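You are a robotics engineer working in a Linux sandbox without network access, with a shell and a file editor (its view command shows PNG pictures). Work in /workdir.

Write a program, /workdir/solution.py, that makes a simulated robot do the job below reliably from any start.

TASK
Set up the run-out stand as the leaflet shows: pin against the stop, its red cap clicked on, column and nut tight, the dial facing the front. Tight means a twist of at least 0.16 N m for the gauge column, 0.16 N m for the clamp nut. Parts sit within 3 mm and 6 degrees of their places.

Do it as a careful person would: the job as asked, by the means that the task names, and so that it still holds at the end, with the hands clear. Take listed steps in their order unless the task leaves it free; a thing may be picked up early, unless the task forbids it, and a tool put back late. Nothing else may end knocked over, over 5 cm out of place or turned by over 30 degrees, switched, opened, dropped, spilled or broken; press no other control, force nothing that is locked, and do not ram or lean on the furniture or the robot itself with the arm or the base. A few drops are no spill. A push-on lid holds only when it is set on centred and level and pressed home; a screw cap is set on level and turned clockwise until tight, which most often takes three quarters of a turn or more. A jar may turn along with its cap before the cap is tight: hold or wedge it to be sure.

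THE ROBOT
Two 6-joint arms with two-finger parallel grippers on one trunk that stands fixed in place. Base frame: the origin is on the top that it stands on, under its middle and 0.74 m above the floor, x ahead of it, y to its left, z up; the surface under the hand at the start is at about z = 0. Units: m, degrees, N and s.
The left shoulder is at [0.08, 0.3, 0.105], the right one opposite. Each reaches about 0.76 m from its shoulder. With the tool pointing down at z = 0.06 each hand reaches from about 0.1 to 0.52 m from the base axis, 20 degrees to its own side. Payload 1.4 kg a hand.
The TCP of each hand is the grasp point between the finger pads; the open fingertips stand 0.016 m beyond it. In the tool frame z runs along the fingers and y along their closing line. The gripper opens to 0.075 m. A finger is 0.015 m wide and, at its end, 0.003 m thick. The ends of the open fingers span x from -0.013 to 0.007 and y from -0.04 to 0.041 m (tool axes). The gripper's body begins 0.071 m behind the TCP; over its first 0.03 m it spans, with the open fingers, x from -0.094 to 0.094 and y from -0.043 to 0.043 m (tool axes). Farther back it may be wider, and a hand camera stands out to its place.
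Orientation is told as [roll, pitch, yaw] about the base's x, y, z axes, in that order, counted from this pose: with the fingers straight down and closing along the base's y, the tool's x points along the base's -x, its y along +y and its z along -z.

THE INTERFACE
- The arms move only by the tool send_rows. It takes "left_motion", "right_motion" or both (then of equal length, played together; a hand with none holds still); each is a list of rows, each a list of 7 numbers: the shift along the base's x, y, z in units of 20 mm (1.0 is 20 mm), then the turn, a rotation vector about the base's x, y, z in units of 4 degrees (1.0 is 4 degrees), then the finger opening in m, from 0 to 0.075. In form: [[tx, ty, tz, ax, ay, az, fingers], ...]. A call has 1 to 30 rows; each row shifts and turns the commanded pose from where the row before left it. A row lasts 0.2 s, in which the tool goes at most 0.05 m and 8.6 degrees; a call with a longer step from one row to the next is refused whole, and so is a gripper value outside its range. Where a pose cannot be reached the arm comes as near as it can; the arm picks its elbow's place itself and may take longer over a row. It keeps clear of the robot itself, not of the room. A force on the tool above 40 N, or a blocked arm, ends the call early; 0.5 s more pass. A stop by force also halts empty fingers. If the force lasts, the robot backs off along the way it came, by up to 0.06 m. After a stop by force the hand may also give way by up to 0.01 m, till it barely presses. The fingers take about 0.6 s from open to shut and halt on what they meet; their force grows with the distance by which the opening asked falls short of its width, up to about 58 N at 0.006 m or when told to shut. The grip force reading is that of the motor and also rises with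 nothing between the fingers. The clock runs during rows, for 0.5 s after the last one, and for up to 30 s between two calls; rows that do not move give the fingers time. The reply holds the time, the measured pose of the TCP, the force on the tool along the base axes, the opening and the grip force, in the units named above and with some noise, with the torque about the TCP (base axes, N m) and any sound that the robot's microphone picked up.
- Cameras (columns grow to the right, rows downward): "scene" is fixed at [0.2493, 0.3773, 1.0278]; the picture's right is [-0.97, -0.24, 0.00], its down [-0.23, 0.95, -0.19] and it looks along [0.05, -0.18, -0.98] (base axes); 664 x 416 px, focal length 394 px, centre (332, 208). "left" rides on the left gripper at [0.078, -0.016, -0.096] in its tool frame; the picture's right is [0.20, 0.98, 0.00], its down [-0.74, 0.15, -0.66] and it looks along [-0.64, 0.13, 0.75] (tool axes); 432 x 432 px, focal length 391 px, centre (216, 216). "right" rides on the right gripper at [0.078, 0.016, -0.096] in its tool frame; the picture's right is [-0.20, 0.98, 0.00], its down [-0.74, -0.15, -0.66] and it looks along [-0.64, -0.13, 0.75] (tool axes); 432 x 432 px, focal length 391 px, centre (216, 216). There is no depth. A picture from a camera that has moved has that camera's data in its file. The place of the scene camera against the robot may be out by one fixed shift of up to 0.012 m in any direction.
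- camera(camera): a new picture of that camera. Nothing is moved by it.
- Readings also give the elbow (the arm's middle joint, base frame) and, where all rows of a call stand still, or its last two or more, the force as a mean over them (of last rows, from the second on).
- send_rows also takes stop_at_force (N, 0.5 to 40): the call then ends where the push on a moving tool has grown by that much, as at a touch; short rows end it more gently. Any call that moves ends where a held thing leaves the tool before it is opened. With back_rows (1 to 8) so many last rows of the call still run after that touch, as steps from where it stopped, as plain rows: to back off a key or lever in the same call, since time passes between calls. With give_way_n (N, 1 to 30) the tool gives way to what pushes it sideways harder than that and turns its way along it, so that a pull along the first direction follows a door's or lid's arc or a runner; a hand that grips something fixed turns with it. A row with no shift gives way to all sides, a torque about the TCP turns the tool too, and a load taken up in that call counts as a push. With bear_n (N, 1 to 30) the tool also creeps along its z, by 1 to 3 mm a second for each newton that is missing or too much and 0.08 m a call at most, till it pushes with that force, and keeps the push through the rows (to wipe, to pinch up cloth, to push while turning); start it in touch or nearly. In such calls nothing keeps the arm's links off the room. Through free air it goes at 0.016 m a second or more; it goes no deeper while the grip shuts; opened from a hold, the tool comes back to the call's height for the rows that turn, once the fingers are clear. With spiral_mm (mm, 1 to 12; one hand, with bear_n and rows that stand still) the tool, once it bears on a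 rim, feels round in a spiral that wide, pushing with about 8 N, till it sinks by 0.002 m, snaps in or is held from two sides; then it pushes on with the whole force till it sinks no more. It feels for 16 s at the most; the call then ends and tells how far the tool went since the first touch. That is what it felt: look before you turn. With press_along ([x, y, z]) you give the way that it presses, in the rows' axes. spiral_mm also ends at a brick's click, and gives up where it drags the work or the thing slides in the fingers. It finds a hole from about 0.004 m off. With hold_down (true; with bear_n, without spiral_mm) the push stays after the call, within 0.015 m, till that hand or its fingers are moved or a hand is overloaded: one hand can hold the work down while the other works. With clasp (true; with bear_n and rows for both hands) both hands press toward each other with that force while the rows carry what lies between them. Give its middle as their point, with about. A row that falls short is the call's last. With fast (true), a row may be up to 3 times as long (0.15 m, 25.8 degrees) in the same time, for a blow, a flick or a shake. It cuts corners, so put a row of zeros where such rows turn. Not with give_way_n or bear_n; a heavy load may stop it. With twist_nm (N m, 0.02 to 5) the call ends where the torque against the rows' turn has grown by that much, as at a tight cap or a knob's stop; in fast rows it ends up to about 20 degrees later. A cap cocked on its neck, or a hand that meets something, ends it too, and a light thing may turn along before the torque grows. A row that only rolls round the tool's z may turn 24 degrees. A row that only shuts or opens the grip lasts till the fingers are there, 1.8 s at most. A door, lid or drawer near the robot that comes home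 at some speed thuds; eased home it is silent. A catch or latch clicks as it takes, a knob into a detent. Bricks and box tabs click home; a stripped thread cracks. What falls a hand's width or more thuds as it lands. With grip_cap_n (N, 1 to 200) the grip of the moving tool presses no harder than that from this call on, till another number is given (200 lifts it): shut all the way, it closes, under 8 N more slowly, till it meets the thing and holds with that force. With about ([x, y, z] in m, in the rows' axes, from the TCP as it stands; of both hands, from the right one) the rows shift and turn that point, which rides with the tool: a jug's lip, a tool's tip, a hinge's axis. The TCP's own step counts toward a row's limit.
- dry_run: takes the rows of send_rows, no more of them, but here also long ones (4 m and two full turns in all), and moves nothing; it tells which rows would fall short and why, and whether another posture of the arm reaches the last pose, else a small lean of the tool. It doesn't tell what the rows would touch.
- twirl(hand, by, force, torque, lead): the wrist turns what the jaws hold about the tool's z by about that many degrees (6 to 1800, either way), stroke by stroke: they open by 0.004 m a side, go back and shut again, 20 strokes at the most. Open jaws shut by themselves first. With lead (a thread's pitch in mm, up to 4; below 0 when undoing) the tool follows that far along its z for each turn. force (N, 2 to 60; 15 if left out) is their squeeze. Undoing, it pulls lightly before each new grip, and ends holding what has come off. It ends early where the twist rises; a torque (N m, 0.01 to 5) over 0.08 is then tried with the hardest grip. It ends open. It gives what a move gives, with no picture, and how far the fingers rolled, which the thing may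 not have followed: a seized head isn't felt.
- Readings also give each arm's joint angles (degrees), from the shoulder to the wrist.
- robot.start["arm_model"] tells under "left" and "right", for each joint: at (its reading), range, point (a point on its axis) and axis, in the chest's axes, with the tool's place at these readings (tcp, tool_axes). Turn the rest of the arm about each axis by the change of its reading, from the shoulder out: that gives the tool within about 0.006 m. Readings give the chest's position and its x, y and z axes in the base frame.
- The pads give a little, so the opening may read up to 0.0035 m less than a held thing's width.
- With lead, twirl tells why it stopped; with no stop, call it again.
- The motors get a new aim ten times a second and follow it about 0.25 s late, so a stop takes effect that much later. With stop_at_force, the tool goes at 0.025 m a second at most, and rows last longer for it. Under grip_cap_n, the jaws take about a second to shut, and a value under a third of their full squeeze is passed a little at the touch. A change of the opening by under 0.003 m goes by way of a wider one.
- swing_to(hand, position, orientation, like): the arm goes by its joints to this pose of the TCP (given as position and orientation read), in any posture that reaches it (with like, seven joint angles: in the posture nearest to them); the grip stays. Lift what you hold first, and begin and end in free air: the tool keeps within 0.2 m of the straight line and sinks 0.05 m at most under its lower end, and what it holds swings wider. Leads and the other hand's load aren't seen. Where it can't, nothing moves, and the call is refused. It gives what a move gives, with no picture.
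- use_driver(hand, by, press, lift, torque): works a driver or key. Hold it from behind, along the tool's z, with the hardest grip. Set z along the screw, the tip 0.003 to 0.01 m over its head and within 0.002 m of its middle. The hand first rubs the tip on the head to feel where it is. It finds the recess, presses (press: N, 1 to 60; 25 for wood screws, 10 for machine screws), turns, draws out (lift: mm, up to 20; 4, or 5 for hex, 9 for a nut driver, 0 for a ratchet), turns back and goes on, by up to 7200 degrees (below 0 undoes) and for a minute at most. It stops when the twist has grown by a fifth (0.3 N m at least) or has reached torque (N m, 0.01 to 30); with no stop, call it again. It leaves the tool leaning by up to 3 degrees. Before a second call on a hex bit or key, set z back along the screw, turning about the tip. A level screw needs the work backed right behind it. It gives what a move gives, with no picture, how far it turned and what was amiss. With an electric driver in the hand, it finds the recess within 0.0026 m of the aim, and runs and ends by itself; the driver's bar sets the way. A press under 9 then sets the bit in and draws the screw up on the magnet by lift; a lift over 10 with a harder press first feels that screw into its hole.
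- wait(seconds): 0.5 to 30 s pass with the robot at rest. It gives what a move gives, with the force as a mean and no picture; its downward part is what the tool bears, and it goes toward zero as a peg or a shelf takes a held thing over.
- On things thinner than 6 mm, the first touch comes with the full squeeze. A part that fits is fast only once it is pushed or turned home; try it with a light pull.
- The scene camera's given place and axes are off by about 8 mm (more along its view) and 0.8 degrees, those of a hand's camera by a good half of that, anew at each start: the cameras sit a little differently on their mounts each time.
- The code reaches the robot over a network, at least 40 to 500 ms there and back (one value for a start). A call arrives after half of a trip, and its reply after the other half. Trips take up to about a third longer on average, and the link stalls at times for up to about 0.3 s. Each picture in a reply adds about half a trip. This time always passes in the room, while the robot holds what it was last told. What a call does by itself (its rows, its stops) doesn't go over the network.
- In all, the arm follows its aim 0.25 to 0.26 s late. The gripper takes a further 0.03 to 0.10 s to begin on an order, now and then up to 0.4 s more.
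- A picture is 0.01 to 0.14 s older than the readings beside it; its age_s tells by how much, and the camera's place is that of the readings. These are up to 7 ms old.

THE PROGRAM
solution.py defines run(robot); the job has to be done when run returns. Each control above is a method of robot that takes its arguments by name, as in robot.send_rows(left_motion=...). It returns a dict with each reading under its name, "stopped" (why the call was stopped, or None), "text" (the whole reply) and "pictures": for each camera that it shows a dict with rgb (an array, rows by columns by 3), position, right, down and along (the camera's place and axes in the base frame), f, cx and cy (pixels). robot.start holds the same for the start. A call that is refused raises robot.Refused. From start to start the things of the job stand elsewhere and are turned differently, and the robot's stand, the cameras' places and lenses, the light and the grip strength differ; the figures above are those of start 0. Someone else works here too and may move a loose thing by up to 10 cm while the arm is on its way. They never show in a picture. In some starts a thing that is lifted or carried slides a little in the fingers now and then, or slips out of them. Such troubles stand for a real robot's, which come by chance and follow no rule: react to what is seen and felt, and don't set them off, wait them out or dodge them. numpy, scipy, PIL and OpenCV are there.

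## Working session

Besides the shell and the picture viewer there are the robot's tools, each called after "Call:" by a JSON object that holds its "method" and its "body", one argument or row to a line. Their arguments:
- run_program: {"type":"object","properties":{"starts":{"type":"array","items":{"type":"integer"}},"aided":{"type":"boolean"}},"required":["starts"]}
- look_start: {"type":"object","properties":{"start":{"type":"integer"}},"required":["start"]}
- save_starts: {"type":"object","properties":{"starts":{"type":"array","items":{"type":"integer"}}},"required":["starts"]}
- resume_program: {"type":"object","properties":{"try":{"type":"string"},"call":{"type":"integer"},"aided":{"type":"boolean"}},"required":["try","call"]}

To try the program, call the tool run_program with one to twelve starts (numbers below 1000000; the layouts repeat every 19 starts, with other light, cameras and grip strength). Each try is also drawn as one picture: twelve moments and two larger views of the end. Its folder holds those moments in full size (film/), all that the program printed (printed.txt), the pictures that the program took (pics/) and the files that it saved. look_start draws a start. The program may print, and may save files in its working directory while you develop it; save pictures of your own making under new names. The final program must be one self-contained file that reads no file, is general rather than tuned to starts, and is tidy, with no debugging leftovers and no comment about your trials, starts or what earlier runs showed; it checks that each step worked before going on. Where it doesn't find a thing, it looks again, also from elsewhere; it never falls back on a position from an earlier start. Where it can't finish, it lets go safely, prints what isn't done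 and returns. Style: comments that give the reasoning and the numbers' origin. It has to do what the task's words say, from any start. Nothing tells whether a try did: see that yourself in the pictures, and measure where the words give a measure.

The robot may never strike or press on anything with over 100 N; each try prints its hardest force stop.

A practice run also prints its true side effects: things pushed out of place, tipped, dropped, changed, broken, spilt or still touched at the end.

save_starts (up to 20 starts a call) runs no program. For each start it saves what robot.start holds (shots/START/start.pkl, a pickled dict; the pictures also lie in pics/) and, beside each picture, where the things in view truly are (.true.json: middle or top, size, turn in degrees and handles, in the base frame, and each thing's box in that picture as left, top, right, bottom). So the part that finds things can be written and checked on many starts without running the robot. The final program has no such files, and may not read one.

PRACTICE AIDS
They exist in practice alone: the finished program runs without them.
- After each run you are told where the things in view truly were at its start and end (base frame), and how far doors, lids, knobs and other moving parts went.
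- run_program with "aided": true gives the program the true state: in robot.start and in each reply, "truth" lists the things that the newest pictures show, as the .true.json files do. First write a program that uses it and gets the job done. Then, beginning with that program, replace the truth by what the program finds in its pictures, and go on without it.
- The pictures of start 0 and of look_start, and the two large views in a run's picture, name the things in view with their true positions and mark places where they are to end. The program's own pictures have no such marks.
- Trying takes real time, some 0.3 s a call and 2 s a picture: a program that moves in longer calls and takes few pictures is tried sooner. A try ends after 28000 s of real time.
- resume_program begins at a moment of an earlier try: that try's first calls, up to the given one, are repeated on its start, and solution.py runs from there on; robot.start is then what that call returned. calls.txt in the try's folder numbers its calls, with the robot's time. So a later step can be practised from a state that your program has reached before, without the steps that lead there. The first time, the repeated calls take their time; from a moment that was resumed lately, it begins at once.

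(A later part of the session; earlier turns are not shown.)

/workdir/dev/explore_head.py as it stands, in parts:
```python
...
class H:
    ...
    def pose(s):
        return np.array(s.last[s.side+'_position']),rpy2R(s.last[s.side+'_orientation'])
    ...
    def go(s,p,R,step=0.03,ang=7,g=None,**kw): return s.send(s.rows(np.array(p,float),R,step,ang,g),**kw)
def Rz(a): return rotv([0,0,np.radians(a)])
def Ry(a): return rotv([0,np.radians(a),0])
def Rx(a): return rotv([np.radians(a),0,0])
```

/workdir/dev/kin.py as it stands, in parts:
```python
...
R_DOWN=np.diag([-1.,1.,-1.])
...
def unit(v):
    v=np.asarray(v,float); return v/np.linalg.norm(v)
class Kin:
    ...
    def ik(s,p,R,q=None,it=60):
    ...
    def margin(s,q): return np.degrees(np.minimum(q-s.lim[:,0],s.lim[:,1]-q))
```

Call:
{"method": "run_program", "body": {
  "starts": [8],
  "aided": true
}}

```text
start 8: the program ran to its end; ended at 24 s after 25 calls; force stops 0; side effects: none; picture: runs/004_start8/film.png
truly, at the start (base frame, m): stand base middle [0.286, 0.224, 0.016], turned -164.0 degrees; vee block middle [0.346, 0.391, 0.02], turned -127.0 degrees; vee block middle [0.412, 0.459, 0.02], turned -57.0 degrees; end stop middle [0.51, 0.487, 0.031], turned -158.0 degrees; stepped test pin middle [0.483, 0.314, 0.083], turned -164.0 degrees; guide rod middle [0.535, 0.33, 0.065], turned -164.0 degrees; height sleeve middle [0.141, -0.058, 0.025], turned -101.0 degrees; gauge arm middle [0.075, 0.106, 0.008], turned 146.0 degrees; dial gauge middle [0.602, 0.349, 0.061], turned -152.0 degrees; turning cap middle [0.225, 0.009, 0.009], turned -154.0 degrees; gauge column middle [0.336, 0.059, 0.045], turned -111.0 degrees; clamp nut middle [0.178, 0.071, 0.01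], turned -134.0 degrees; marker pen middle [0.262, -0.346, 0.009], turned -165.0 degrees; leaflet middle [0.55, 0.029, 0.133], turned -124.0 degrees
truly, at the end (base frame, m): stand base middle [0.286, 0.224, 0.016], turned -164.0 degrees; vee block middle [0.346, 0.391, 0.02], turned -127.0 degrees; vee block middle [0.412, 0.459, 0.02], turned -57.0 degrees; end stop middle [0.51, 0.487, 0.031], turned -158.0 degrees; stepped test pin middle [0.483, 0.314, 0.083], turned -164.0 degrees; guide rod middle [0.535, 0.33, 0.065], turned -164.0 degrees; height sleeve middle [0.141, -0.058, 0.025], turned -101.0 degrees; gauge arm middle [0.075, 0.106, 0.008], turned 146.0 degrees; dial gauge middle [0.602, 0.349, 0.061], turned -152.0 degrees; turning cap middle [0.225, 0.009, 0.009], turned -154.0 degrees; gauge column middle [0.336, 0.059, 0.045], turned -111.0 degrees; clamp nut middle [0.178, 0.071, 0.01], turned -134.0 degrees; marker pen middle [0.262, -0.346, 0.009], turned -165.0 degrees; leaflet middle [0.55, 0.029, 0.133], turned -124.0 degrees; gauge holder middle [0.542, 0.332, 0.023], turned -164.0 degrees
rn about the tool's z of: [90.0, -160.0]
chest position: [-0.0001, 0.0002, 0.105]
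chest axes: [[1.0, 0.0, 0.0], [0.0, 1.0, 0.0], [0.0, 0.0, 1.0]]
dict_keys(['stopped', 'text', 'time', 'left_position', 'left_orientation', 'left_contact_force', 'left_moment', 'left_finger_gap', 'left_grip_force', 'left_joint angles', 'left_elbow', 'right_position', 'right_orientation', 'right_contact_force', 'right_moment', 'right_finger_gap', 'right_grip_force', 'right_joint angles', 'right_elbow', "left joints allow a turn about the tool's z of", 'chest position', 'chest axes', 'truth', 'pictures'])
t 4.4 cmd [0.6064 0.1635 0.2305] [  0. -20. -45.] err [-131.9   88.3  -11.6] [-0.4 -1.2 17.6] F [-2.9, 1.2, -0.9] [-0.01, 0.0, -0.01] gap 0.0749 None []
t 5.8 cmd [0.556  0.0889 0.2305] [  0. -20. -45.] err [-138.8   88.9  -15. ] [ 0.1  0.6 15.8] F [1.0, -1.0, 1.2] [0.04, 0.0, -0.01] gap 0.0749 None []
t 7.4 cmd [0.5001 0.006  0.2305] [  0. -20. -45.] err [-138.8   89.2  -15.1] [ 0.2  0.2 15.9] F [1.3, -1.4, 1.1] [0.02, 0.04, -0.01] gap 0.0749 None []
t 9.1 cmd [ 0.4498 -0.0687  0.2305] [  0. -20. -45.] err [-135.6   87.3  -13.2] [-0.7 -0.5 16. ] F [-1.4, 2.1, -2.2] [0.01, 0.01, 0.02] gap 0.0749 None []
t 11.9 cmd [0.5759 0.183  0.1711] [ -0. -12. -45.] err [-138.3   90.4  -12.5] [ 1.8 -2.1 18.2] F [-2.0, 0.3, -0.4] [0.0, 0.04, 0.01] gap 0.0749 None []
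t 13.5 cmd [0.5255 0.1084 0.1711] [ -0. -12. -45.] err [-138.5   88.9  -14. ] [ 1.5 -1.3 15.8] F [2.0, -0.6, 0.7] [0.0, 0.03, -0.01] gap 0.0749 None []
t 15.1 cmd [0.4696 0.0255 0.1711] [ -0. -12. -45.] err [-136.3   87.9  -13.6] [ 1.3 -1.7 15.6] F [1.4, -0.9, 0.0] [0.03, 0.01, -0.03] gap 0.0749 None []
t 16.4 cmd [ 0.4193 -0.0491  0.1711] [ -0. -12. -45.] err [-135.8   87.6  -13.6] [ 0.8 -2.  15.6] F [-0.9, 0.6, -1.3] [0.04, -0.01, -0.02] gap 0.0749 None []
t 19.3 cmd [0.5369 0.2065 0.1395] [  0.   0. -45.] err [-135.5   89.1  -13.5] [ 3.6 -4.8 16.6] F [-1.4, 0.9, -1.4] [0.01, 0.0, 0.02] gap 0.0749 None []
t 20.7 cmd [0.4865 0.1319 0.1395] [  0.   0. -45.] err [-136.8   89.5  -13.9] [ 3.8 -3.9 14.7] F [1.3, -1.0, 0.6] [-0.01, -0.03, -0.02] gap 0.0749 None []
t 22.3 cmd [0.4306 0.049  0.1395] [  0.   0. -45.] err [-134.9   89.2  -14.5] [ 3.6 -4.3 14.8] F [-0.6, 0.1, -0.7] [0.01, 0.03, -0.01] gap 0.0749 None []
t 23.6 cmd [ 0.3803 -0.0256  0.1395] [  0.   0. -45.] err [-134.7   89.9  -14. ] [ 3.6 -4.5 14.9] F [0.1, 1.2, -0.3] [-0.01, -0.03, 0.0] gap 0.0749 None []
taken dict_keys(['stopped', 'text', 'taken', 'truth', 'pictures'])
```

```bash
cd /workdir; cat >> dev/explore_head.py <<'E'
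CAMP=np.array([0.078,-0.016,-0.096]);CAL=unit([-0.64,0.13,0.75]);CDN=unit([-0.74,0.15,-0.66])
def lookpose(h,tgt,dist,want,zmin=0.12,up=0.15):
    best=None
    az=np.degrees(np.arctan2(tgt[1]-0.3,tgt[0]-0.06))
    for yaw in np.arange(az-60,az+61,10):
        for pitch in range(-45,21,5):
          for roll in (-20,0,20):
            R=Rz(az)@Rx(roll)@Ry(pitch)@Rz(yaw-az)@R_DOWN
            d=unit(R@(CAL-up*CDN));p=tgt-dist*d-R@CAMP
            c=-d@want+0.0005*abs(yaw-az)
            if p[2]<zmin or (best and c>best[0]): continue
            q,e=h.k.ik(p,R,h.q(),it=15)
            if e<1e-4 and h.k.margin(q).min()>4: best=(c,p,R)
    return best
E
cat dev/kin.py dev/explore_head.py > solution.py; cat >> solution.py <<'E'
def run(robot):
    h=H(robot,'left')
    T={t['name']:t for t in robot.start['truth']}
    L=T['leaflet'];c=np.array(L['centre']);a=np.radians(L['yaw'])
    ex=np.array([np.cos(a),np.sin(a),0]);n=np.array([np.sin(a),-np.cos(a),0])
    r=h.go([0.25,0.40,0.2],Ry(-20)@R_DOWN)
    want=-unit(n*0.89+np.array([0,0,0.45]))
    for zz,dist,us in [(0.19,0.17,[-0.15,-0.05,0.05,0.15]),(0.115,0.17,[0.15,0.05,-0.05,-0.15]),(0.04,0.19,[-0.15,-0.05,0.05,0.15])]:
        for u in us:
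            tgt=c+ex*u+n*(0.0965-zz*0.5);tgt[2]=zz
            b=lookpose(h,tgt,dist,want,0.10)
            if b is None: print('none');continue
            r=h.go(b[1],b[2])
            r=robot.camera(camera='left')
E
```

```text
(no output)
```

Call:
{"method": "run_program", "body": {
  "starts": [11],
  "aided": true
}}

```text
start 11: the program ran to its end; ended at 25 s after 25 calls; force stops 0; side effects: none; picture: runs/005_start11/film.png
truly, at the start (base frame, m): stand base middle [0.302, 0.205, 0.016], turned -110.0 degrees; vee block middle [0.314, 0.42, 0.02], turned -139.0 degrees; vee block middle [0.418, 0.432, 0.02], turned -23.0 degrees; end stop middle [0.475, 0.488, 0.031], turned -103.0 degrees; stepped test pin middle [0.476, 0.343, 0.083], turned -145.0 degrees; guide rod middle [0.52, 0.374, 0.065], turned -145.0 degrees; height sleeve middle [0.122, -0.049, 0.025], turned -128.0 degrees; gauge arm middle [0.081, 0.135, 0.008], turned 167.0 degrees; dial gauge middle [0.577, 0.414, 0.061], turned -133.0 degrees; turning cap middle [0.114, 0.038, 0.009], turned -119.0 degrees; gauge column middle [0.246, -0.015, 0.045], turned -120.0 degrees; clamp nut middle [0.19, 0.062, 0.01], turned -116.0 degrees; leaflet middle [0.496, -0.014, 0.133], turned -147.0 degrees; gauge holder middle [0.526, 0.379, 0.023], turned -145.0 degrees
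truly, at the end (base frame, m): stand base middle [0.302, 0.205, 0.016], turned -110.0 degrees; vee block middle [0.314, 0.42, 0.02], turned -139.0 degrees; vee block middle [0.418, 0.432, 0.02], turned -23.0 degrees; end stop middle [0.475, 0.488, 0.031], turned -103.0 degrees; stepped test pin middle [0.476, 0.343, 0.083], turned -145.0 degrees; guide rod middle [0.52, 0.374, 0.065], turned -145.0 degrees; gauge arm middle [0.081, 0.135, 0.008], turned 167.0 degrees; dial gauge middle [0.577, 0.414, 0.061], turned -133.0 degrees; gauge column middle [0.246, -0.015, 0.045], turned -120.0 degrees; leaflet middle [0.505, -0.027, 0.133], turned -150.0 degrees; gauge holder middle [0.526, 0.379, 0.023], turned -145.0 degrees
t 2.4 cmd [0.25 0.4  0.2 ] [  0. -20.   0.] err [-0.7 -1.   0.5] [ 0.3  0.4 -1.3] F [-0.1, 0.0, 0.0] [0.03, 0.01, 0.0] gap 0.0751 None []
t 6.4 cmd [0.5884 0.092  0.218 ] [ 40.9 -20.7 -90.2] err [0.3 4.2 5.4] [-1.  -0.8  1. ] F [-1.6, 0.2, -1.5] [0.03, -0.04, 0.02] gap 0.0751 None []
t 8.0 cmd [0.5112 0.0387 0.2236] [ 28.2 -21.6 -86.4] err [ 6.1  0.5 -0.1] [ 0.  -1.4 -0.6] F [1.1, -2.4, 0.7] [-0.01, -0.06, 0.0] gap 0.0751 None []
t 10.0 cmd [ 0.4339 -0.0063  0.2195] [-10.1 -38.6 -50.9] err [-0.6  6.1 -2.7] [ 2.  -0.2 -0.8] F [2.0, -0.9, 1.0] [0.04, 0.01, 0.0] gap 0.0751 None []
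t 11.7 cmd [ 0.3564 -0.0618  0.2239] [-22.8 -28.  -40.7] err [-0.   3.4  1.5] [-0.4 -1.4 -0.5] F [-1.7, 1.2, -2.4] [0.01, -0.06, -0.04] gap 0.0751 None []
t 13.0 cmd [ 0.3358 -0.0304  0.1489] [-22.8 -28.  -40.3] err [-7.8  7.5 -6.5] [1.9 1.6 0.2] F [0.4, -1.5, 0.2] [0.0, 0.01, 0.01] gap 0.0751 None []
t 14.6 cmd [0.4187 0.0223 0.1501] [-12.3 -29.4 -51.9] err [-0.  -1.7  0.4] [-1.  -0.2  0.7] F [-2.2, 0.6, -1.0] [-0.04, 0.01, -0.02] gap 0.0751 None []
t 16.2 cmd [0.4985 0.0752 0.1496] [ -6.5 -31.  -52.8] err [ 0.4 -0.5  1.6] [-1.1 -0.5  0.6] F [-1.7, 1.1, -1.1] [-0.05, 0.02, -0.01] gap 0.0751 None []
t 17.9 cmd [0.5777 0.1296 0.1467] [  9.8 -34.3 -67.9] err [-4.1  1.4 -1.1] [-0.6  1.2  0.8] F [-2.5, 0.9, -1.5] [-0.03, 0.05, 0.01] gap 0.0751 None []
t 20.2 cmd [0.5495 0.1376 0.1005] [ 22.8  10.1 -78.5] err [ 2.5 -2.6  1.8] [-1.7 -0.6  0.4] F [-1.3, 1.0, -0.8] [-0.06, 0.01, 0.0] gap 0.0751 None []
t 21.8 cmd [0.4774 0.1029 0.1002] [  7.7  -6.4 -77.5] err [0.  6.6 0.6] [ 1.6  0.1 -0.5] F [1.8, -1.4, 0.6] [0.04, 0.01, 0.0] gap 0.0751 None []
t 23.4 cmd [0.3988 0.0516 0.1002] [  7.7  -6.4 -88.6] err [-0.   1.9 -0.3] [ 0.5  0.6 -0.3] F [1.7, -0.7, -0.1] [0.02, -0.02, 0.0] gap 0.0751 None []
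t 25.0 cmd [ 0.3106 -0.01    0.102 ] [  0.9  -4.9 -61. ] err [ 3.7  0.5 -0.3] [-0.3 -0.6 -2.3] F [-0.7, 0.8, -1.2] [-0.03, -0.03, -0.01] gap 0.0751 None []
```

```bash
cd /workdir; ls runs/005_start11/pics | head -50; cat > dev/mont.py <<'E'
import sys,cv2,numpy as np
def mont(files,out,cols=3,scale=1.0,rot=True,crop=None):
    ims=[]
    for f in files:
        im=cv2.imread(f) if isinstance(f,str) else f
        if rot: im=im[::-1,::-1]
        if crop: im=im[crop[1]:crop[3],crop[0]:crop[2]]
        im=cv2.resize(im,None,fx=scale,fy=scale,interpolation=cv2.INTER_CUBIC if scale>1 else cv2.INTER_AREA)
        if isinstance(f,str): cv2.putText(im,f.split('/')[-1][:-4],(3,12),0,0.45,(0,255,255),1)
        ims.append(im)
    h=max(i.shape[0] for i in ims);w=max(i.shape[1] for i in ims)
    rows=(len(ims)+cols-1)//cols
    M=np.zeros((rows*h,cols*w,3),np.uint8)
    for i,im in enumerate(ims): M[i//cols*h:i//cols*h+im.shape[0],i%cols*w:i%cols*w+im.shape[1]]=im
    cv2.imwrite(out,M)
if __name__=='__main__':
    mont(sys.argv[5:],sys.argv[1],int(sys.argv[2]),float(sys.argv[3]),sys.argv[4]=='r')
E
python3 dev/mont.py tmp/a.png 4 1 r runs/005_start11/pics/0{0[1-9],[1-9]?}_left.png
```

```text
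000_left.json
000_left.png
000_right.json
000_right.png
000_scene.json
000_scene.png
004_left.json
004_left.png
006_left.json
006_left.png
008_left.json
008_left.png
011_left.json
011_left.png
013_left.json
013_left.png
015_left.json
015_left.png
017_left.json
017_left.png
020_left.json
020_left.png
022_left.json
022_left.png
024_left.json
024_left.png
027_left.json
027_left.png
029_left.json
029_left.png
```

View /workdir/tmp/a.png

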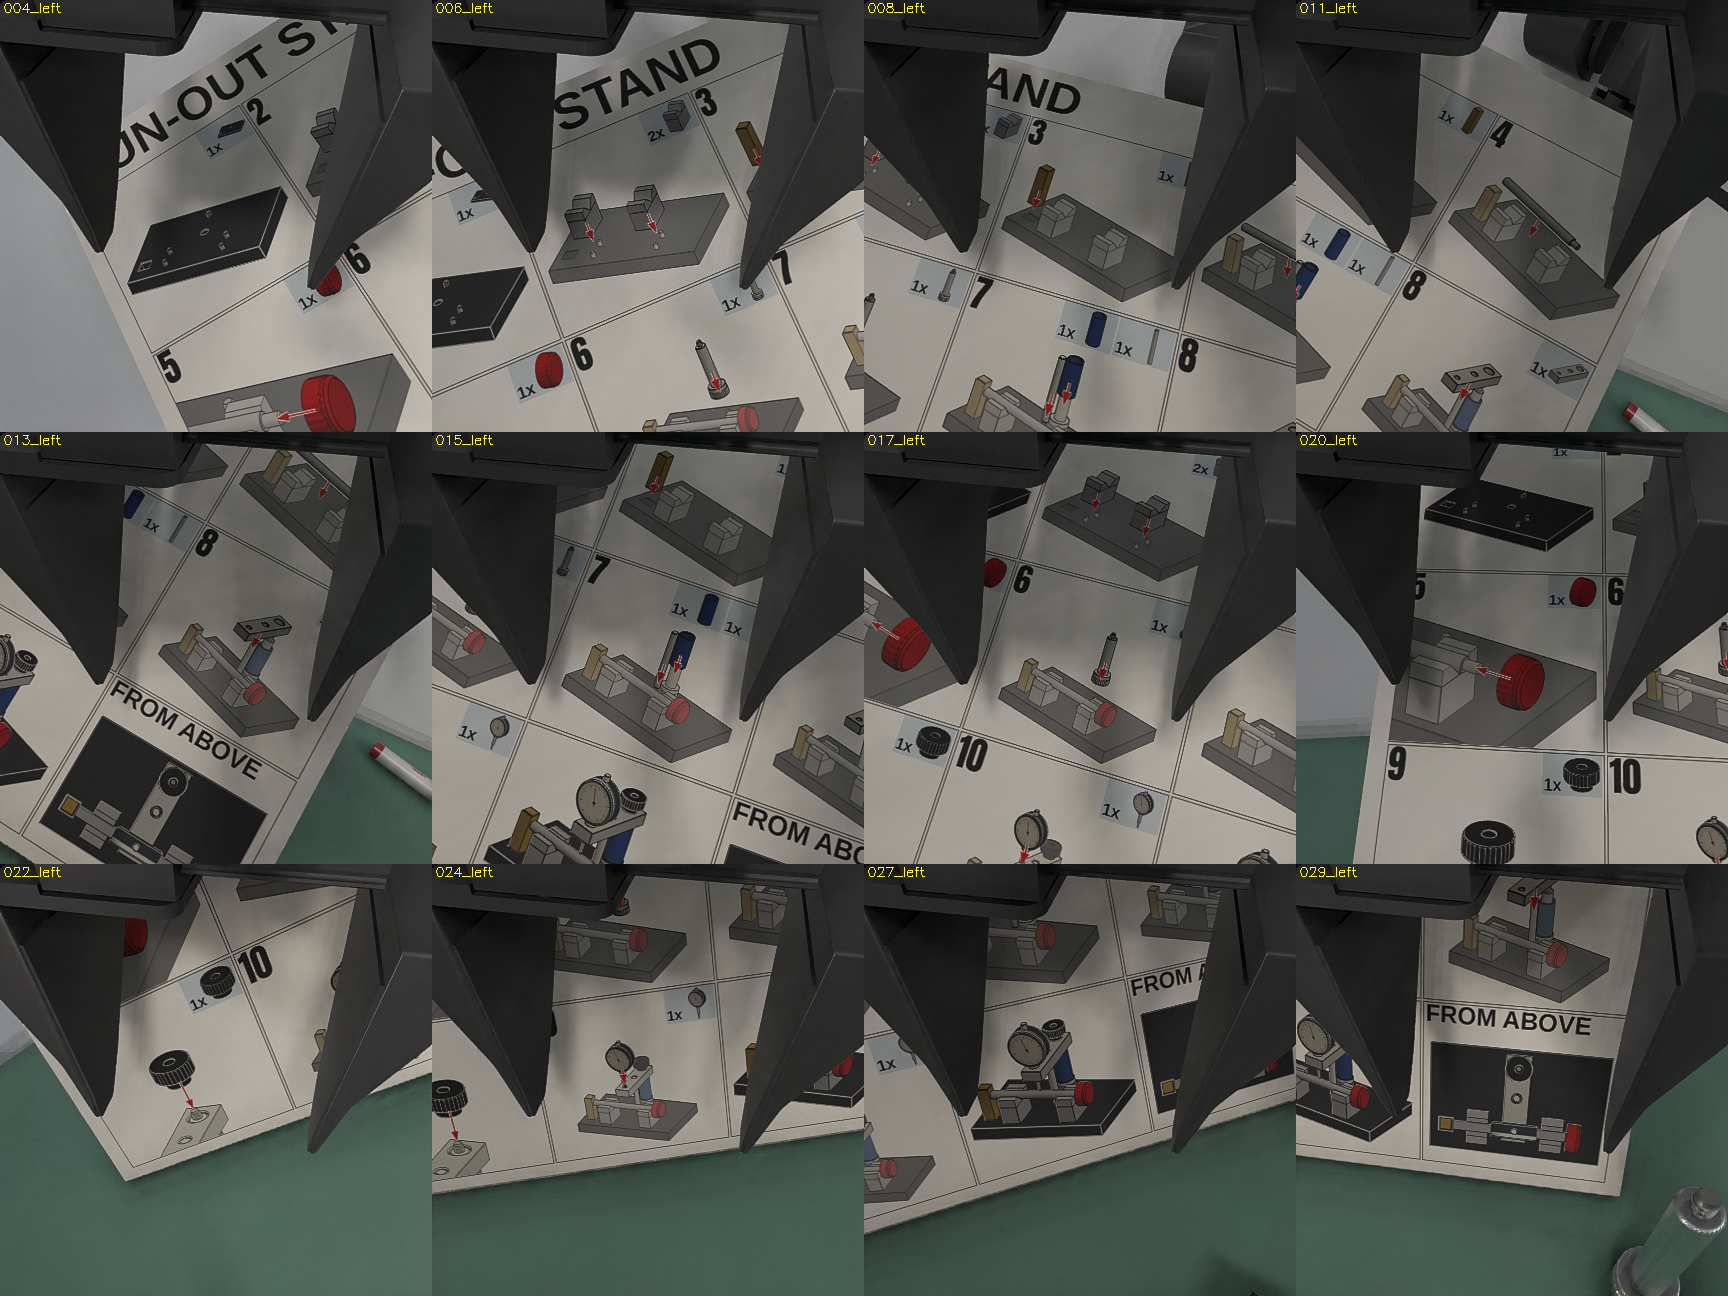

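```bash
cd /workdir; python3 - <<'E'
import cv2,sys,numpy as np
sys.path.insert(0,'dev');from mont import mont
def c(n,x,y,w=200):
    im=cv2.imread(f'runs/005_start11/pics/{n:03d}_left.png')[::-1,::-1]
    x=int(np.clip(x-w//2,0,432-w));y=int(np.clip(y-w//2,0,432-w))
    o=cv2.resize(im[y:y+w,x:x+w],(540,540),interpolation=cv2.INTER_CUBIC)
    return np.clip(o.astype(float)*1.5,0,255).astype(np.uint8)
mont([c(4,208,240,180),c(11,235,240),c(20,200,245),c(17,220,260,180),c(15,215,255,180),c(13,230,235,170),c(24,200,220,140),c(27,190,215,180),c(29,225,235)],'tmp/a.png',3,1,False)
E
```

```text
(no output)
```

View /workdir/tmp/a.png

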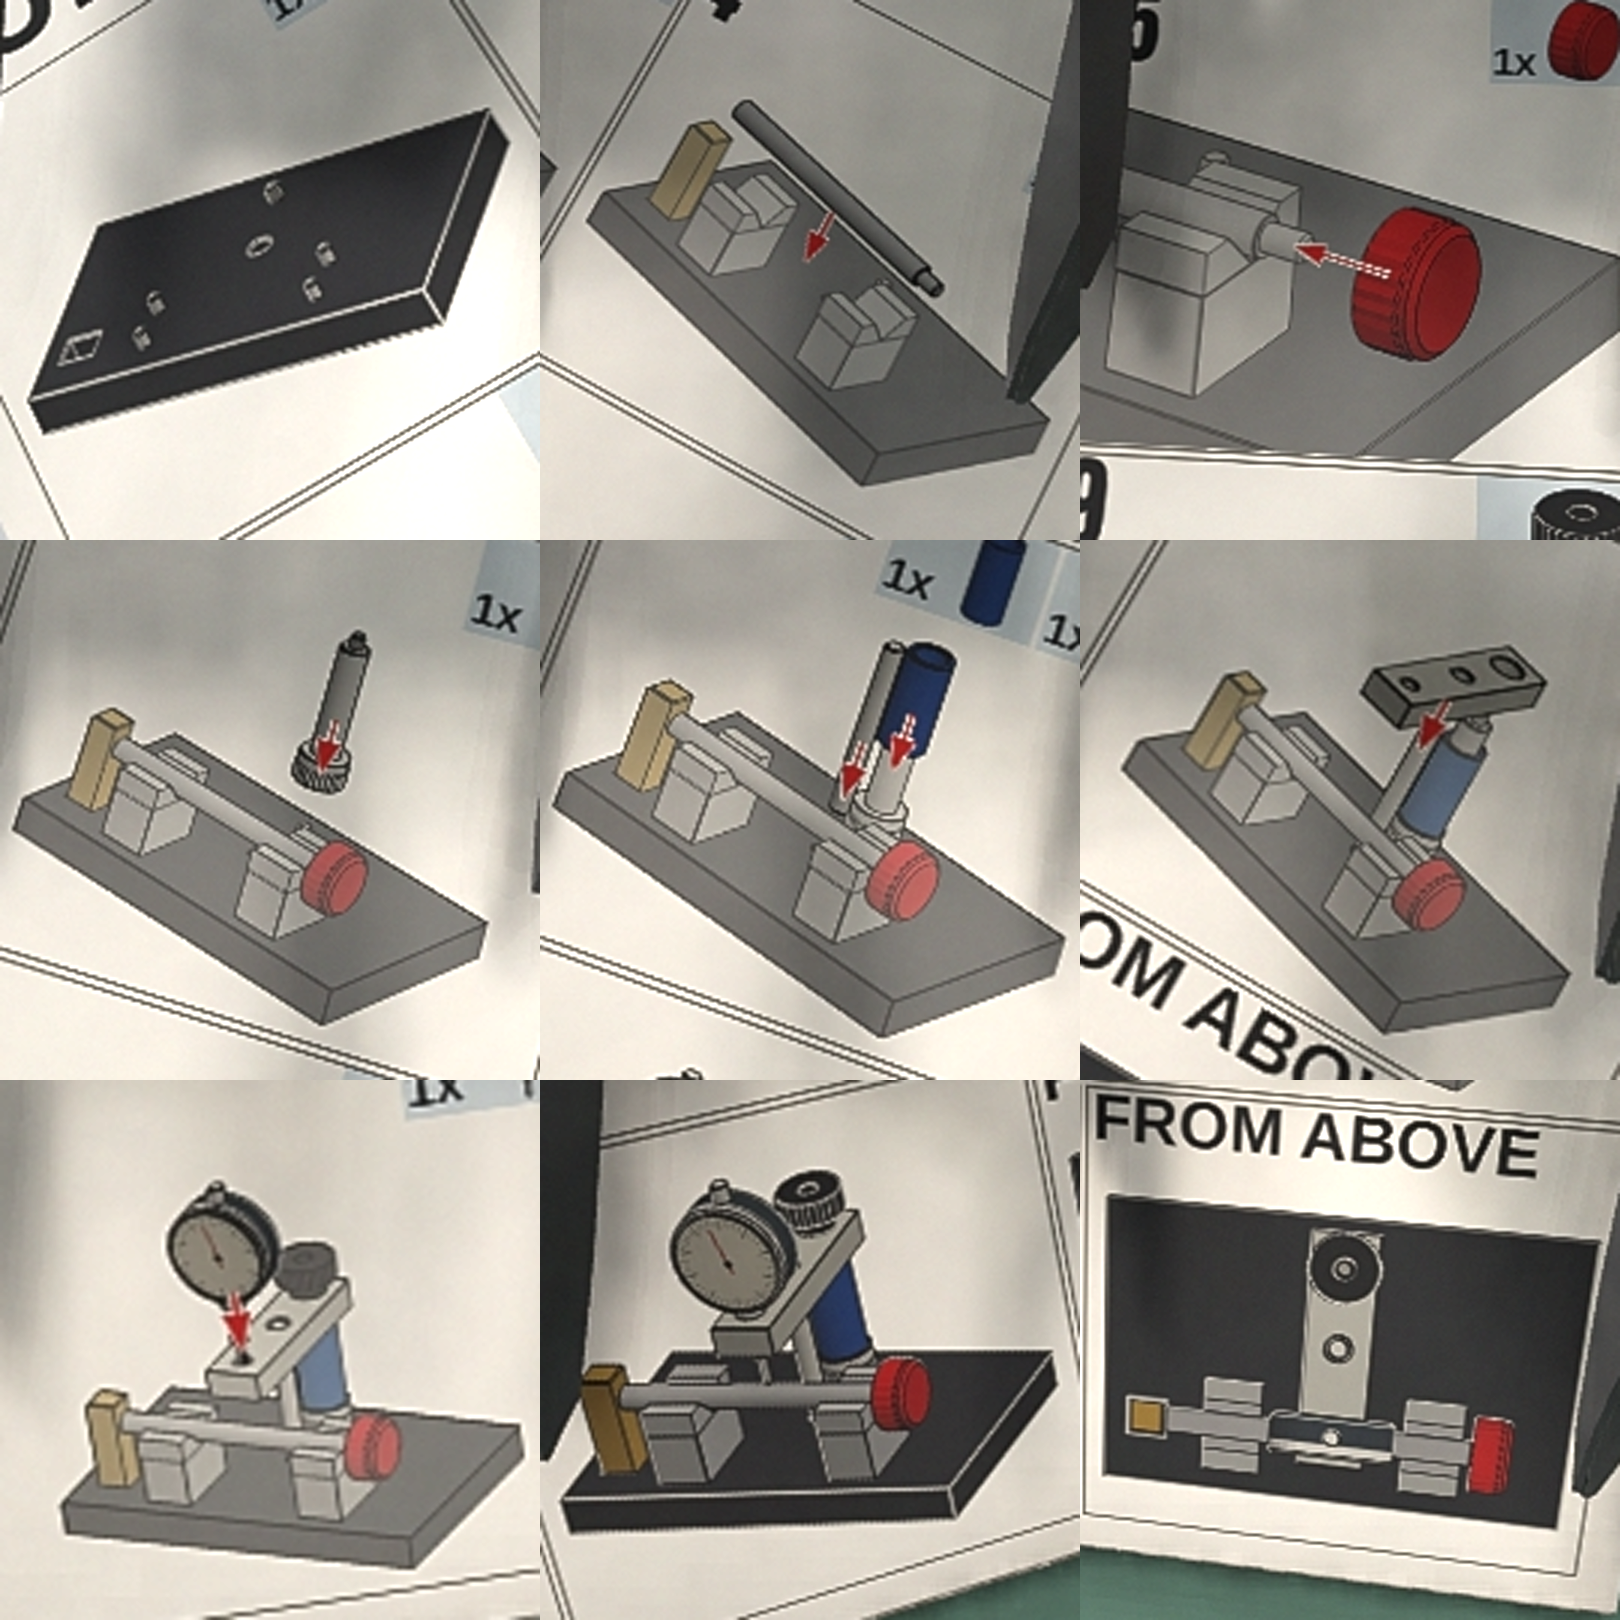

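```bash
cd /workdir
cat dev/kin.py dev/explore_head.py > solution.py; cat >> solution.py <<'E'
def run(robot):
    h=H(robot,'left')
    T=robot.camera(camera='scene')['truth']
    r=h.go([0.25,0.40,0.2],Ry(-20)@R_DOWN)
    log=[]
    def shot(name):
        r=robot.camera(camera='left');c=r['pictures']['left']
        log.append(dict(name=name,pic=c,q=h.q(),pose=h.pose(),truth=r['truth']))
        print(name,len(log)-1)
    G={}
    for t in T: G.setdefault(t['name'],t)
    def view(name,off,dist,az,el,zmin):
        t=G[name];a=np.radians(t['yaw'])
        tgt=np.array(t['centre'])+Rz(t['yaw'])@np.array(off)
        az0=np.arctan2(tgt[1]-0.3,tgt[0]-0.06)+np.radians(az);el=np.radians(el)
        want=np.array([np.cos(az0)*np.cos(el),np.sin(az0)*np.cos(el),-np.sin(el)])
        b=lookpose(h,tgt,dist,want,zmin,0.25)
        if b is None: print('none');return
        h.go(b[1],b[2]);shot(name)
    for off,d,az,el in [((0,0,0),0.25,0,60),((0,0,0),0.22,40,55),((0,0,0),0.22,-40,55),((-0.06,-0.03,0),0.15,0,65),((0.04,-0.03,0),0.15,0,65),((0,0.03,0),0.15,0,65),((0,0.03,0),0.16,30,45)]:
        view('stand base',off,d,az,el,0.06)
    for n,zm in [('vee block',0.07),('end stop',0.09)]:
        for az,el in [(0,65),(-40,45),(40,45)]: view(n,(0,0,0),0.15,az,el,zm)
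    h.go([0.33,0.38,0.2],Ry(-20)@R_DOWN)
    for n,zm in [('stepped test pin',0.19),('guide rod',0.19),('dial gauge',0.16)]:
        for az,el in [(0,55),(-30,40)]: view(n,(0,0,0.02),0.22,az,el,zm)
    h.go([0.25,0.25,0.2],Rz(-20)@Ry(-20)@R_DOWN)
    for n,zm in [('gauge column',0.12),('clamp nut',0.06),('gauge arm',0.06),('turning cap',0.06)]:
        for az,el in [(0,65),(-30,45)]: view(n,(0,0,0),0.15,az,el,zm)
    pickle.dump(log,open('log.pkl','wb'))
E
```

```text
(no output)
```

Call:
{"method": "run_program", "body": {
  "starts": [4],
  "aided": true
}}

```text
start 4: the program ran to its end; ended at 25 s after 20 calls; force stops 0; side effects: none; picture: runs/006_start4/film.png
truly, at the start (base frame, m): stand base middle [0.321, 0.165, 0.016], turned -128.0 degrees; vee block middle [0.281, 0.332, 0.02], turned -121.0 degrees; vee block middle [0.391, 0.454, 0.02], turned -89.0 degrees; end stop middle [0.327, 0.469, 0.031], turned -139.0 degrees; stepped test pin middle [0.489, 0.29, 0.083], turned -128.0 degrees; guide rod middle [0.522, 0.333, 0.065], turned -128.0 degrees; height sleeve middle [0.249, -0.042, 0.025], turned -105.0 degrees; gauge arm middle [0.1, 0.095, 0.008], turned 161.0 degrees; dial gauge middle [0.564, 0.389, 0.061], turned -116.0 degrees; turning cap middle [0.137, -0.024, 0.009], turned -145.0 degrees; gauge column middle [0.347, -0.008, 0.045], turned -114.0 degrees; clamp nut middle [0.22, 0.041, 0.01], turned -124.0 degrees; marker pen middle [0.262, -0.346, 0.009], turned -165.0 degrees; leaflet middle [0.583, 0.031, 0.133], turned -133.0 degrees; gauge holder middle [0.526, 0.34, 0.023], turned -128.0 degrees
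truly, at the end (base frame, m): stand base middle [0.321, 0.165, 0.016], turned -128.0 degrees; vee block middle [0.281, 0.332, 0.02], turned -121.0 degrees; vee block middle [0.391, 0.454, 0.02], turned -89.0 degrees; end stop middle [0.327, 0.469, 0.031], turned -139.0 degrees; stepped test pin middle [0.489, 0.29, 0.083], turned -128.0 degrees; guide rod middle [0.522, 0.333, 0.065], turned -128.0 degrees; height sleeve middle [0.249, -0.042, 0.025], turned -105.0 degrees; gauge arm middle [0.1, 0.095, 0.008], turned 161.0 degrees; dial gauge middle [0.564, 0.389, 0.061], turned -116.0 degrees; turning cap middle [0.137, -0.024, 0.009], turned -145.0 degrees; gauge column middle [0.347, -0.008, 0.045], turned -114.0 degrees; clamp nut middle [0.22, 0.041, 0.01], turned -124.0 degrees; marker pen middle [0.262, -0.346, 0.009], turned -165.0 degrees; leaflet middle [0.583, 0.031, 0.133], turned -133.0 degrees; gauge holder middle [0.526, 0.34, 0.023], turned -128.0 degrees
t 2.5 cmd [0.25 0.4  0.2 ] [  0. -20.   0.] err [0.7 1.  0.1] [ 0.4  0.2 -1.4] F [0.7, 0.3, 1.1] [0.05, 0.0, 0.01] gap 0.0749 None []
t 4.8 cmd [0.2787 0.1794 0.1393] [  0.   -5.  -27.3] err [-0.6  2.   0.6] [-0.2  0.1 -0.9] F [-0.3, -0.2, -1.4] [0.05, 0.01, 0.0] gap 0.0749 None []
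stand base 0
t 6.2 cmd [0.2859 0.1405 0.1086] [ 20.    0.  -27.3] err [-1.8 -3.4 -1. ] [-1.5  0.6 -1.3] F [-1.8, 1.0, -0.9] [0.02, -0.02, -0.03] gap 0.0749 None []
stand base 1
t 8.1 cmd [0.3185 0.2044 0.1101] [-19.7  -3.4 -36.8] err [ 3.2  2.  -1.8] [ 1.5 -1.1  1.8] F [-0.8, -0.1, -0.4] [0.0, -0.03, 0.03] gap 0.0749 None []
stand base 2
none
none
none
t 10.1 cmd [0.3364 0.1343 0.0607] [ 20.3  -9.4 -31.8] err [-5.2 -1.5  0.3] [-0.7  1.8 -1.5] F [-0.9, 1.7, -0.7] [0.02, 0.0, -0.01] gap 0.0749 None []
stand base 3
none
none
none
none
none
none
t 13.0 cmd [0.33 0.38 0.2 ] [  0. -20.   0.] err [2.9 2.5 0.6] [ 1.1 -1.   1.2] F [-1.1, -0.5, -0.9] [-0.01, -0.01, 0.01] gap 0.0749 None []
t 14.6 cmd [0.4438 0.2871 0.1944] [  0.  -15.   -1.3] err [ 6.2 -1.2 -0.4] [-0.1 -1.7 -1.2] F [-0.4, -0.4, -1.3] [0.02, 0.01, 0.01] gap 0.0749 None []
stepped test pin 4
t 17.0 cmd [0.4403 0.3039 0.1916] [ 15.6 -12.7 -53.1] err [-2.6 -2.  -3. ] [-0.7  0.9  1.7] F [1.9, -0.7, 0.8] [-0.02, 0.04, -0.01] gap 0.0749 None []
stepped test pin 5
none
none
t 20.5 cmd [0.5107 0.4001 0.1673] [-26.  -10.7  36. ] err [-0.2  1.4 -1.1] [ 1.6 -0.5 -1. ] F [-1.5, -1.3, -1.6] [0.04, 0.01, 0.0] gap 0.0749 None []
dial gauge 6
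t 22.4 cmd [0.5061 0.412  0.1618] [-13.5 -24.8  -3.5] err [-1.9 -2.4 -3.2] [-0.9  1.1  1.7] F [3.0, 1.1, 0.1] [-0.03, 0.02, 0.01] gap 0.0749 None []
dial gauge 7
t 25.3 cmd [0.25 0.25 0.2 ] [  0. -20. -20.] err [ 5.  -0.7  0.4] [-0.6 -0.7 -1.3] F [-0.1, 0.2, 0.1] [0.04, 0.0, -0.02] gap 0.0749 None []
none
none
none
none
none
none
none
none
```

```bash
cd /workdir; cat dev/kin.py dev/explore_head.py > solution.py; cat >> solution.py <<'E'
def run(robot):
    h=H(robot,'left')
    T=robot.camera(camera='scene')['truth']
    r=h.go([0.25,0.40,0.2],Ry(-20)@R_DOWN)
    log=[]
    def shot(name):
        r=robot.camera(camera='left');c=r['pictures']['left']
        log.append(dict(name=name,pic=c,q=h.q(),pose=h.pose(),truth=r['truth']))
        print(name,len(log)-1)
    G={}
    for t in T: G.setdefault(t['name'],t)
    def view(name,off,z,yaw,pitch,up=0.2):
        t=G[name]
        tgt=np.array(t['centre'])+Rz(t['yaw'])@np.array(off)
        az=np.degrees(np.arctan2(tgt[1]-0.3,tgt[0]-0.06))
        for dp in (0,-5,-10,-15,-20,-25):
            R=Rz(az)@Ry(pitch+dp)@Rz(yaw)@R_DOWN
            d=unit(R@(CAL-up*CDN));cz=z+(R@CAMP)[2]
            p=tgt-d*(tgt[2]-cz)/d[2]-R@CAMP
            q,e=h.k.ik(p,R,h.q(),it=30)
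            if e<1e-4 and h.k.margin(q).min()>3:
                h.go(p,R);shot(name);return
        print('none')
    for off,z,yaw,pitch in [((-0.06,-0.03,0),0.06,0,10),((0.04,-0.03,0),0.06,0,10),((0,0.03,0),0.06,0,10),((0,0.0,0),0.12,0,0),((0,0.0,0),0.12,70,0),((0,0.0,0),0.12,-70,0)]:
        view('stand base',off,z,yaw,pitch)
    for n,zm in [('vee block',0.065),('end stop',0.085)]:
        for yaw,pitch in [(0,10),(-50,-10),(50,-10)]: view(n,(0,0,0),zm,yaw,pitch)
    h.go([0.33,0.38,0.2],Ry(-20)@R_DOWN)
    for n,zm,oz in [('guide rod',0.15,0.03),('guide rod',0.135,-0.02),('dial gauge',0.14,0.02)]:
        for yaw,pitch in [(0,-20),(30,-30)]: view(n,(0,0,oz),zm,yaw,pitch,0.1)
    h.go([0.25,0.25,0.2],Rz(-20)@Ry(-20)@R_DOWN)
    for n,zm in [('gauge column',0.115),('height sleeve',0.115),('height sleeve',0.08),('clamp nut',0.07),('turning cap',0.05),('gauge arm',0.05)]:
        for yaw,pitch in [(0,10),(-20,-15)]: view(n,(0,0,0),zm,yaw,pitch)
    pickle.dump(log,open('log.pkl','wb'))
E
```

```text
(no output)
```

Call:
{"method": "run_program", "body": {
  "starts": [4],
  "aided": true
}}

```text
start 4: the program ran to its end; ended at 71 s after 64 calls; force stops 0; side effects: none; picture: runs/007_start4/film.png
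truly, at the start (base frame, m): stand base middle [0.321, 0.165, 0.016], turned -128.0 degrees; vee block middle [0.281, 0.332, 0.02], turned -121.0 degrees; vee block middle [0.391, 0.454, 0.02], turned -89.0 degrees; end stop middle [0.327, 0.469, 0.031], turned -139.0 degrees; stepped test pin middle [0.489, 0.29, 0.083], turned -128.0 degrees; guide rod middle [0.522, 0.333, 0.065], turned -128.0 degrees; height sleeve middle [0.249, -0.042, 0.025], turned -105.0 degrees; gauge arm middle [0.1, 0.095, 0.008], turned 161.0 degrees; dial gauge middle [0.564, 0.389, 0.061], turned -116.0 degrees; turning cap middle [0.137, -0.024, 0.009], turned -145.0 degrees; gauge column middle [0.347, -0.008, 0.045], turned -114.0 degrees; clamp nut middle [0.22, 0.041, 0.01], turned -124.0 degrees; marker pen middle [0.262, -0.346, 0.009], turned -165.0 degrees; leaflet middle [0.583, 0.031, 0.133], turned -133.0 degrees; gauge holder middle [0.526, 0.34, 0.023], turned -128.0 degrees
truly, at the end (base frame, m): stand base middle [0.321, 0.165, 0.016], turned -128.0 degrees; vee block middle [0.281, 0.332, 0.02], turned -121.0 degrees; vee block middle [0.391, 0.454, 0.02], turned -89.0 degrees; end stop middle [0.327, 0.469, 0.031], turned -139.0 degrees; stepped test pin middle [0.462, 0.279, 0.083], turned -147.0 degrees; guide rod middle [0.508, 0.307, 0.065], turned -151.0 degrees; height sleeve middle [0.249, -0.042, 0.025], turned -105.0 degrees; gauge arm middle [0.1, 0.095, 0.008], turned 161.0 degrees; dial gauge middle [0.568, 0.343, 0.061], turned -140.0 degrees; turning cap middle [0.137, -0.024, 0.009], turned -145.0 degrees; gauge column middle [0.347, -0.008, 0.045], turned -114.0 degrees; clamp nut middle [0.22, 0.041, 0.01], turned -124.0 degrees; marker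 pen middle [0.262, -0.346, 0.009], turned -165.0 degrees; leaflet middle [0.583, 0.031, 0.133], turned -133.0 degrees; gauge holder middle [0.515, 0.311, 0.023], turned -149.0 degrees
 0.0] [0.01, 0.03, -0.05] gap 0.0749 None []
guide rod 15
t 46.3 cmd [0.499  0.3687 0.14  ] [  0. -20.  10.] err [ 6.8 -2.   1. ] [-1.  -1.8  1.4] F [-1.5, -0.9, -0.9] [-0.04, -0.02, 0.02] gap 0.0749 None []
dial gauge 16
t 48.0 cmd [0.4912 0.3406 0.14  ] [-16.1 -25.7  43.7] err [-4.3  0.2 -3. ] [ 0.3  1.4 -1.7] F [2.1, 0.9, 1.2] [-0.02, 0.04, 0.0] gap 0.0749 None []
dial gauge 17
t 50.5 cmd [0.25 0.25 0.2 ] [  0. -20. -20.] err [ 7.4 -0.4  3.2] [-1.1 -0.7  0.9] F [1.4, -0.9, 0.5] [0.01, -0.03, -0.02] gap 0.0749 None []
t 53.1 cmd [0.3297 0.006  0.115 ] [ -0.  -5. -47.] err [1.7 1.  1.6] [-0.9 -1.   0.6] F [-2.4, 1.2, -0.3] [0.01, 0.02, 0.01] gap 0.0749 None []
gauge column 18
t 54.6 cmd [0.3228 0.0225 0.115 ] [  5.2 -14.1 -67.7] err [-2.9  4.  -1. ] [1.  1.3 1.5] F [0.5, -1.4, 0.6] [0.01, 0.05, -0.01] gap 0.0749 None []
gauge column 19
t 56.2 cmd [ 0.2318 -0.0216  0.115 ] [  0.    0.  -61.1] err [ 4.3 -1.4  0.9] [-1.1 -0.8 -1.3] F [-1.1, 1.4, -1.6] [0.0, -0.04, -0.01] gap 0.0749 None []
height sleeve 20
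t 57.6 cmd [0.2252 0.0116 0.115 ] [  5.2 -14.1 -81.7] err [-1.7  6.6 -0.2] [1.6 1.1 1.5] F [1.4, -2.1, -0.3] [0.02, 0.02, 0.02] gap 0.0749 None []
height sleeve 21
t 59.2 cmd [ 0.2448 -0.0368  0.08  ] [  0.    0.  -61.1] err [ 3.5 -1.5  0.2] [-0.6 -0.6 -1.1] F [-0.8, 1.9, -1.0] [0.0, -0.04, 0.02] gap 0.0749 None []
height sleeve 22
t 60.9 cmd [ 0.2387 -0.0202  0.08  ] [  5.2 -14.1 -81.7] err [ 0.3  3.  -1.1] [1.  0.6 0.7] F [1.2, -1.8, 1.0] [0.04, -0.01, 0.02] gap 0.0749 None []
height sleeve 23
t 62.6 cmd [0.2193 0.0389 0.07  ] [  0.   10.  -58.3] err [ 5.1 -2.4 -0.9] [-1.1 -0.7 -1.4] F [-0.8, 1.4, -0.1] [-0.05, -0.04, -0.01] gap 0.0749 None []
clamp nut 24
t 64.3 cmd [0.2065 0.0667 0.07  ] [  5.2 -14.1 -78.9] err [-2.   5.8 -0.3] [1.5 0.9 1.2] F [0.5, -1.1, 0.4] [-0.01, 0.01, -0.01] gap 0.0749 None []
clamp nut 25
t 66.0 cmd [ 0.1392 -0.0318  0.05  ] [  0.   10.  -76.6] err [ 4.8 -5.  -1.6] [-2.1 -0.8 -1. ] F [-0.7, 1.4, 0.4] [0.01, -0.04, -0.04] gap 0.0749 None []
turning cap 26
t 67.7 cmd [ 0.1347 -0.0139  0.05  ] [  5.2 -14.1 -97.3] err [-0.4  7.3 -0.3] [1.9 0.3 1.4] F [0.7, -0.9, -0.2] [0.0, -0.01, 0.02] gap 0.0749 None []
turning cap 27
t 69.4 cmd [0.1017 0.0874 0.05  ] [  0.  10. -79.] err [ 2.6 -1.4  1. ] [-0.6 -0.3 -0.8] F [0.2, 0.1, 1.0] [-0.01, -0.02, 0.01] gap 0.0749 None []
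gauge arm 28
t 71.1 cmd [0.098  0.1061 0.05  ] [  5.2 -14.1 -99.6] err [1.4 5.5 1.2] [1.3 0.2 1.3] F [-0.5, -0.3, 0.3] [-0.02, -0.03, 0.0] gap 0.0749 None []
gauge arm 29
```

```bash
cd /workdir; ls runs/007_start4; python3 - <<'E'
import cv2,sys,numpy as np,pickle
sys.path.insert(0,'dev');from mont import mont
L=pickle.load(open('runs/007_start4/log.pkl','rb'))
def im(i):
    a=np.ascontiguousarray(L[i]['pic']['rgb'][::-1,::-1,::-1]);cv2.putText(a,str(i),(3,14),0,0.5,(0,255,255),1);return a
mont([im(i) for i in range(0,12)],'tmp/a.png',4,1,False)
mont([im(i) for i in [12,13,14,16,17,18,19,22,24,25,26,28]],'tmp/b.png',4,1,False)
E
```

```text
calls.txt
film
film.png
log.pkl
pics
printed.txt
solution.py
```

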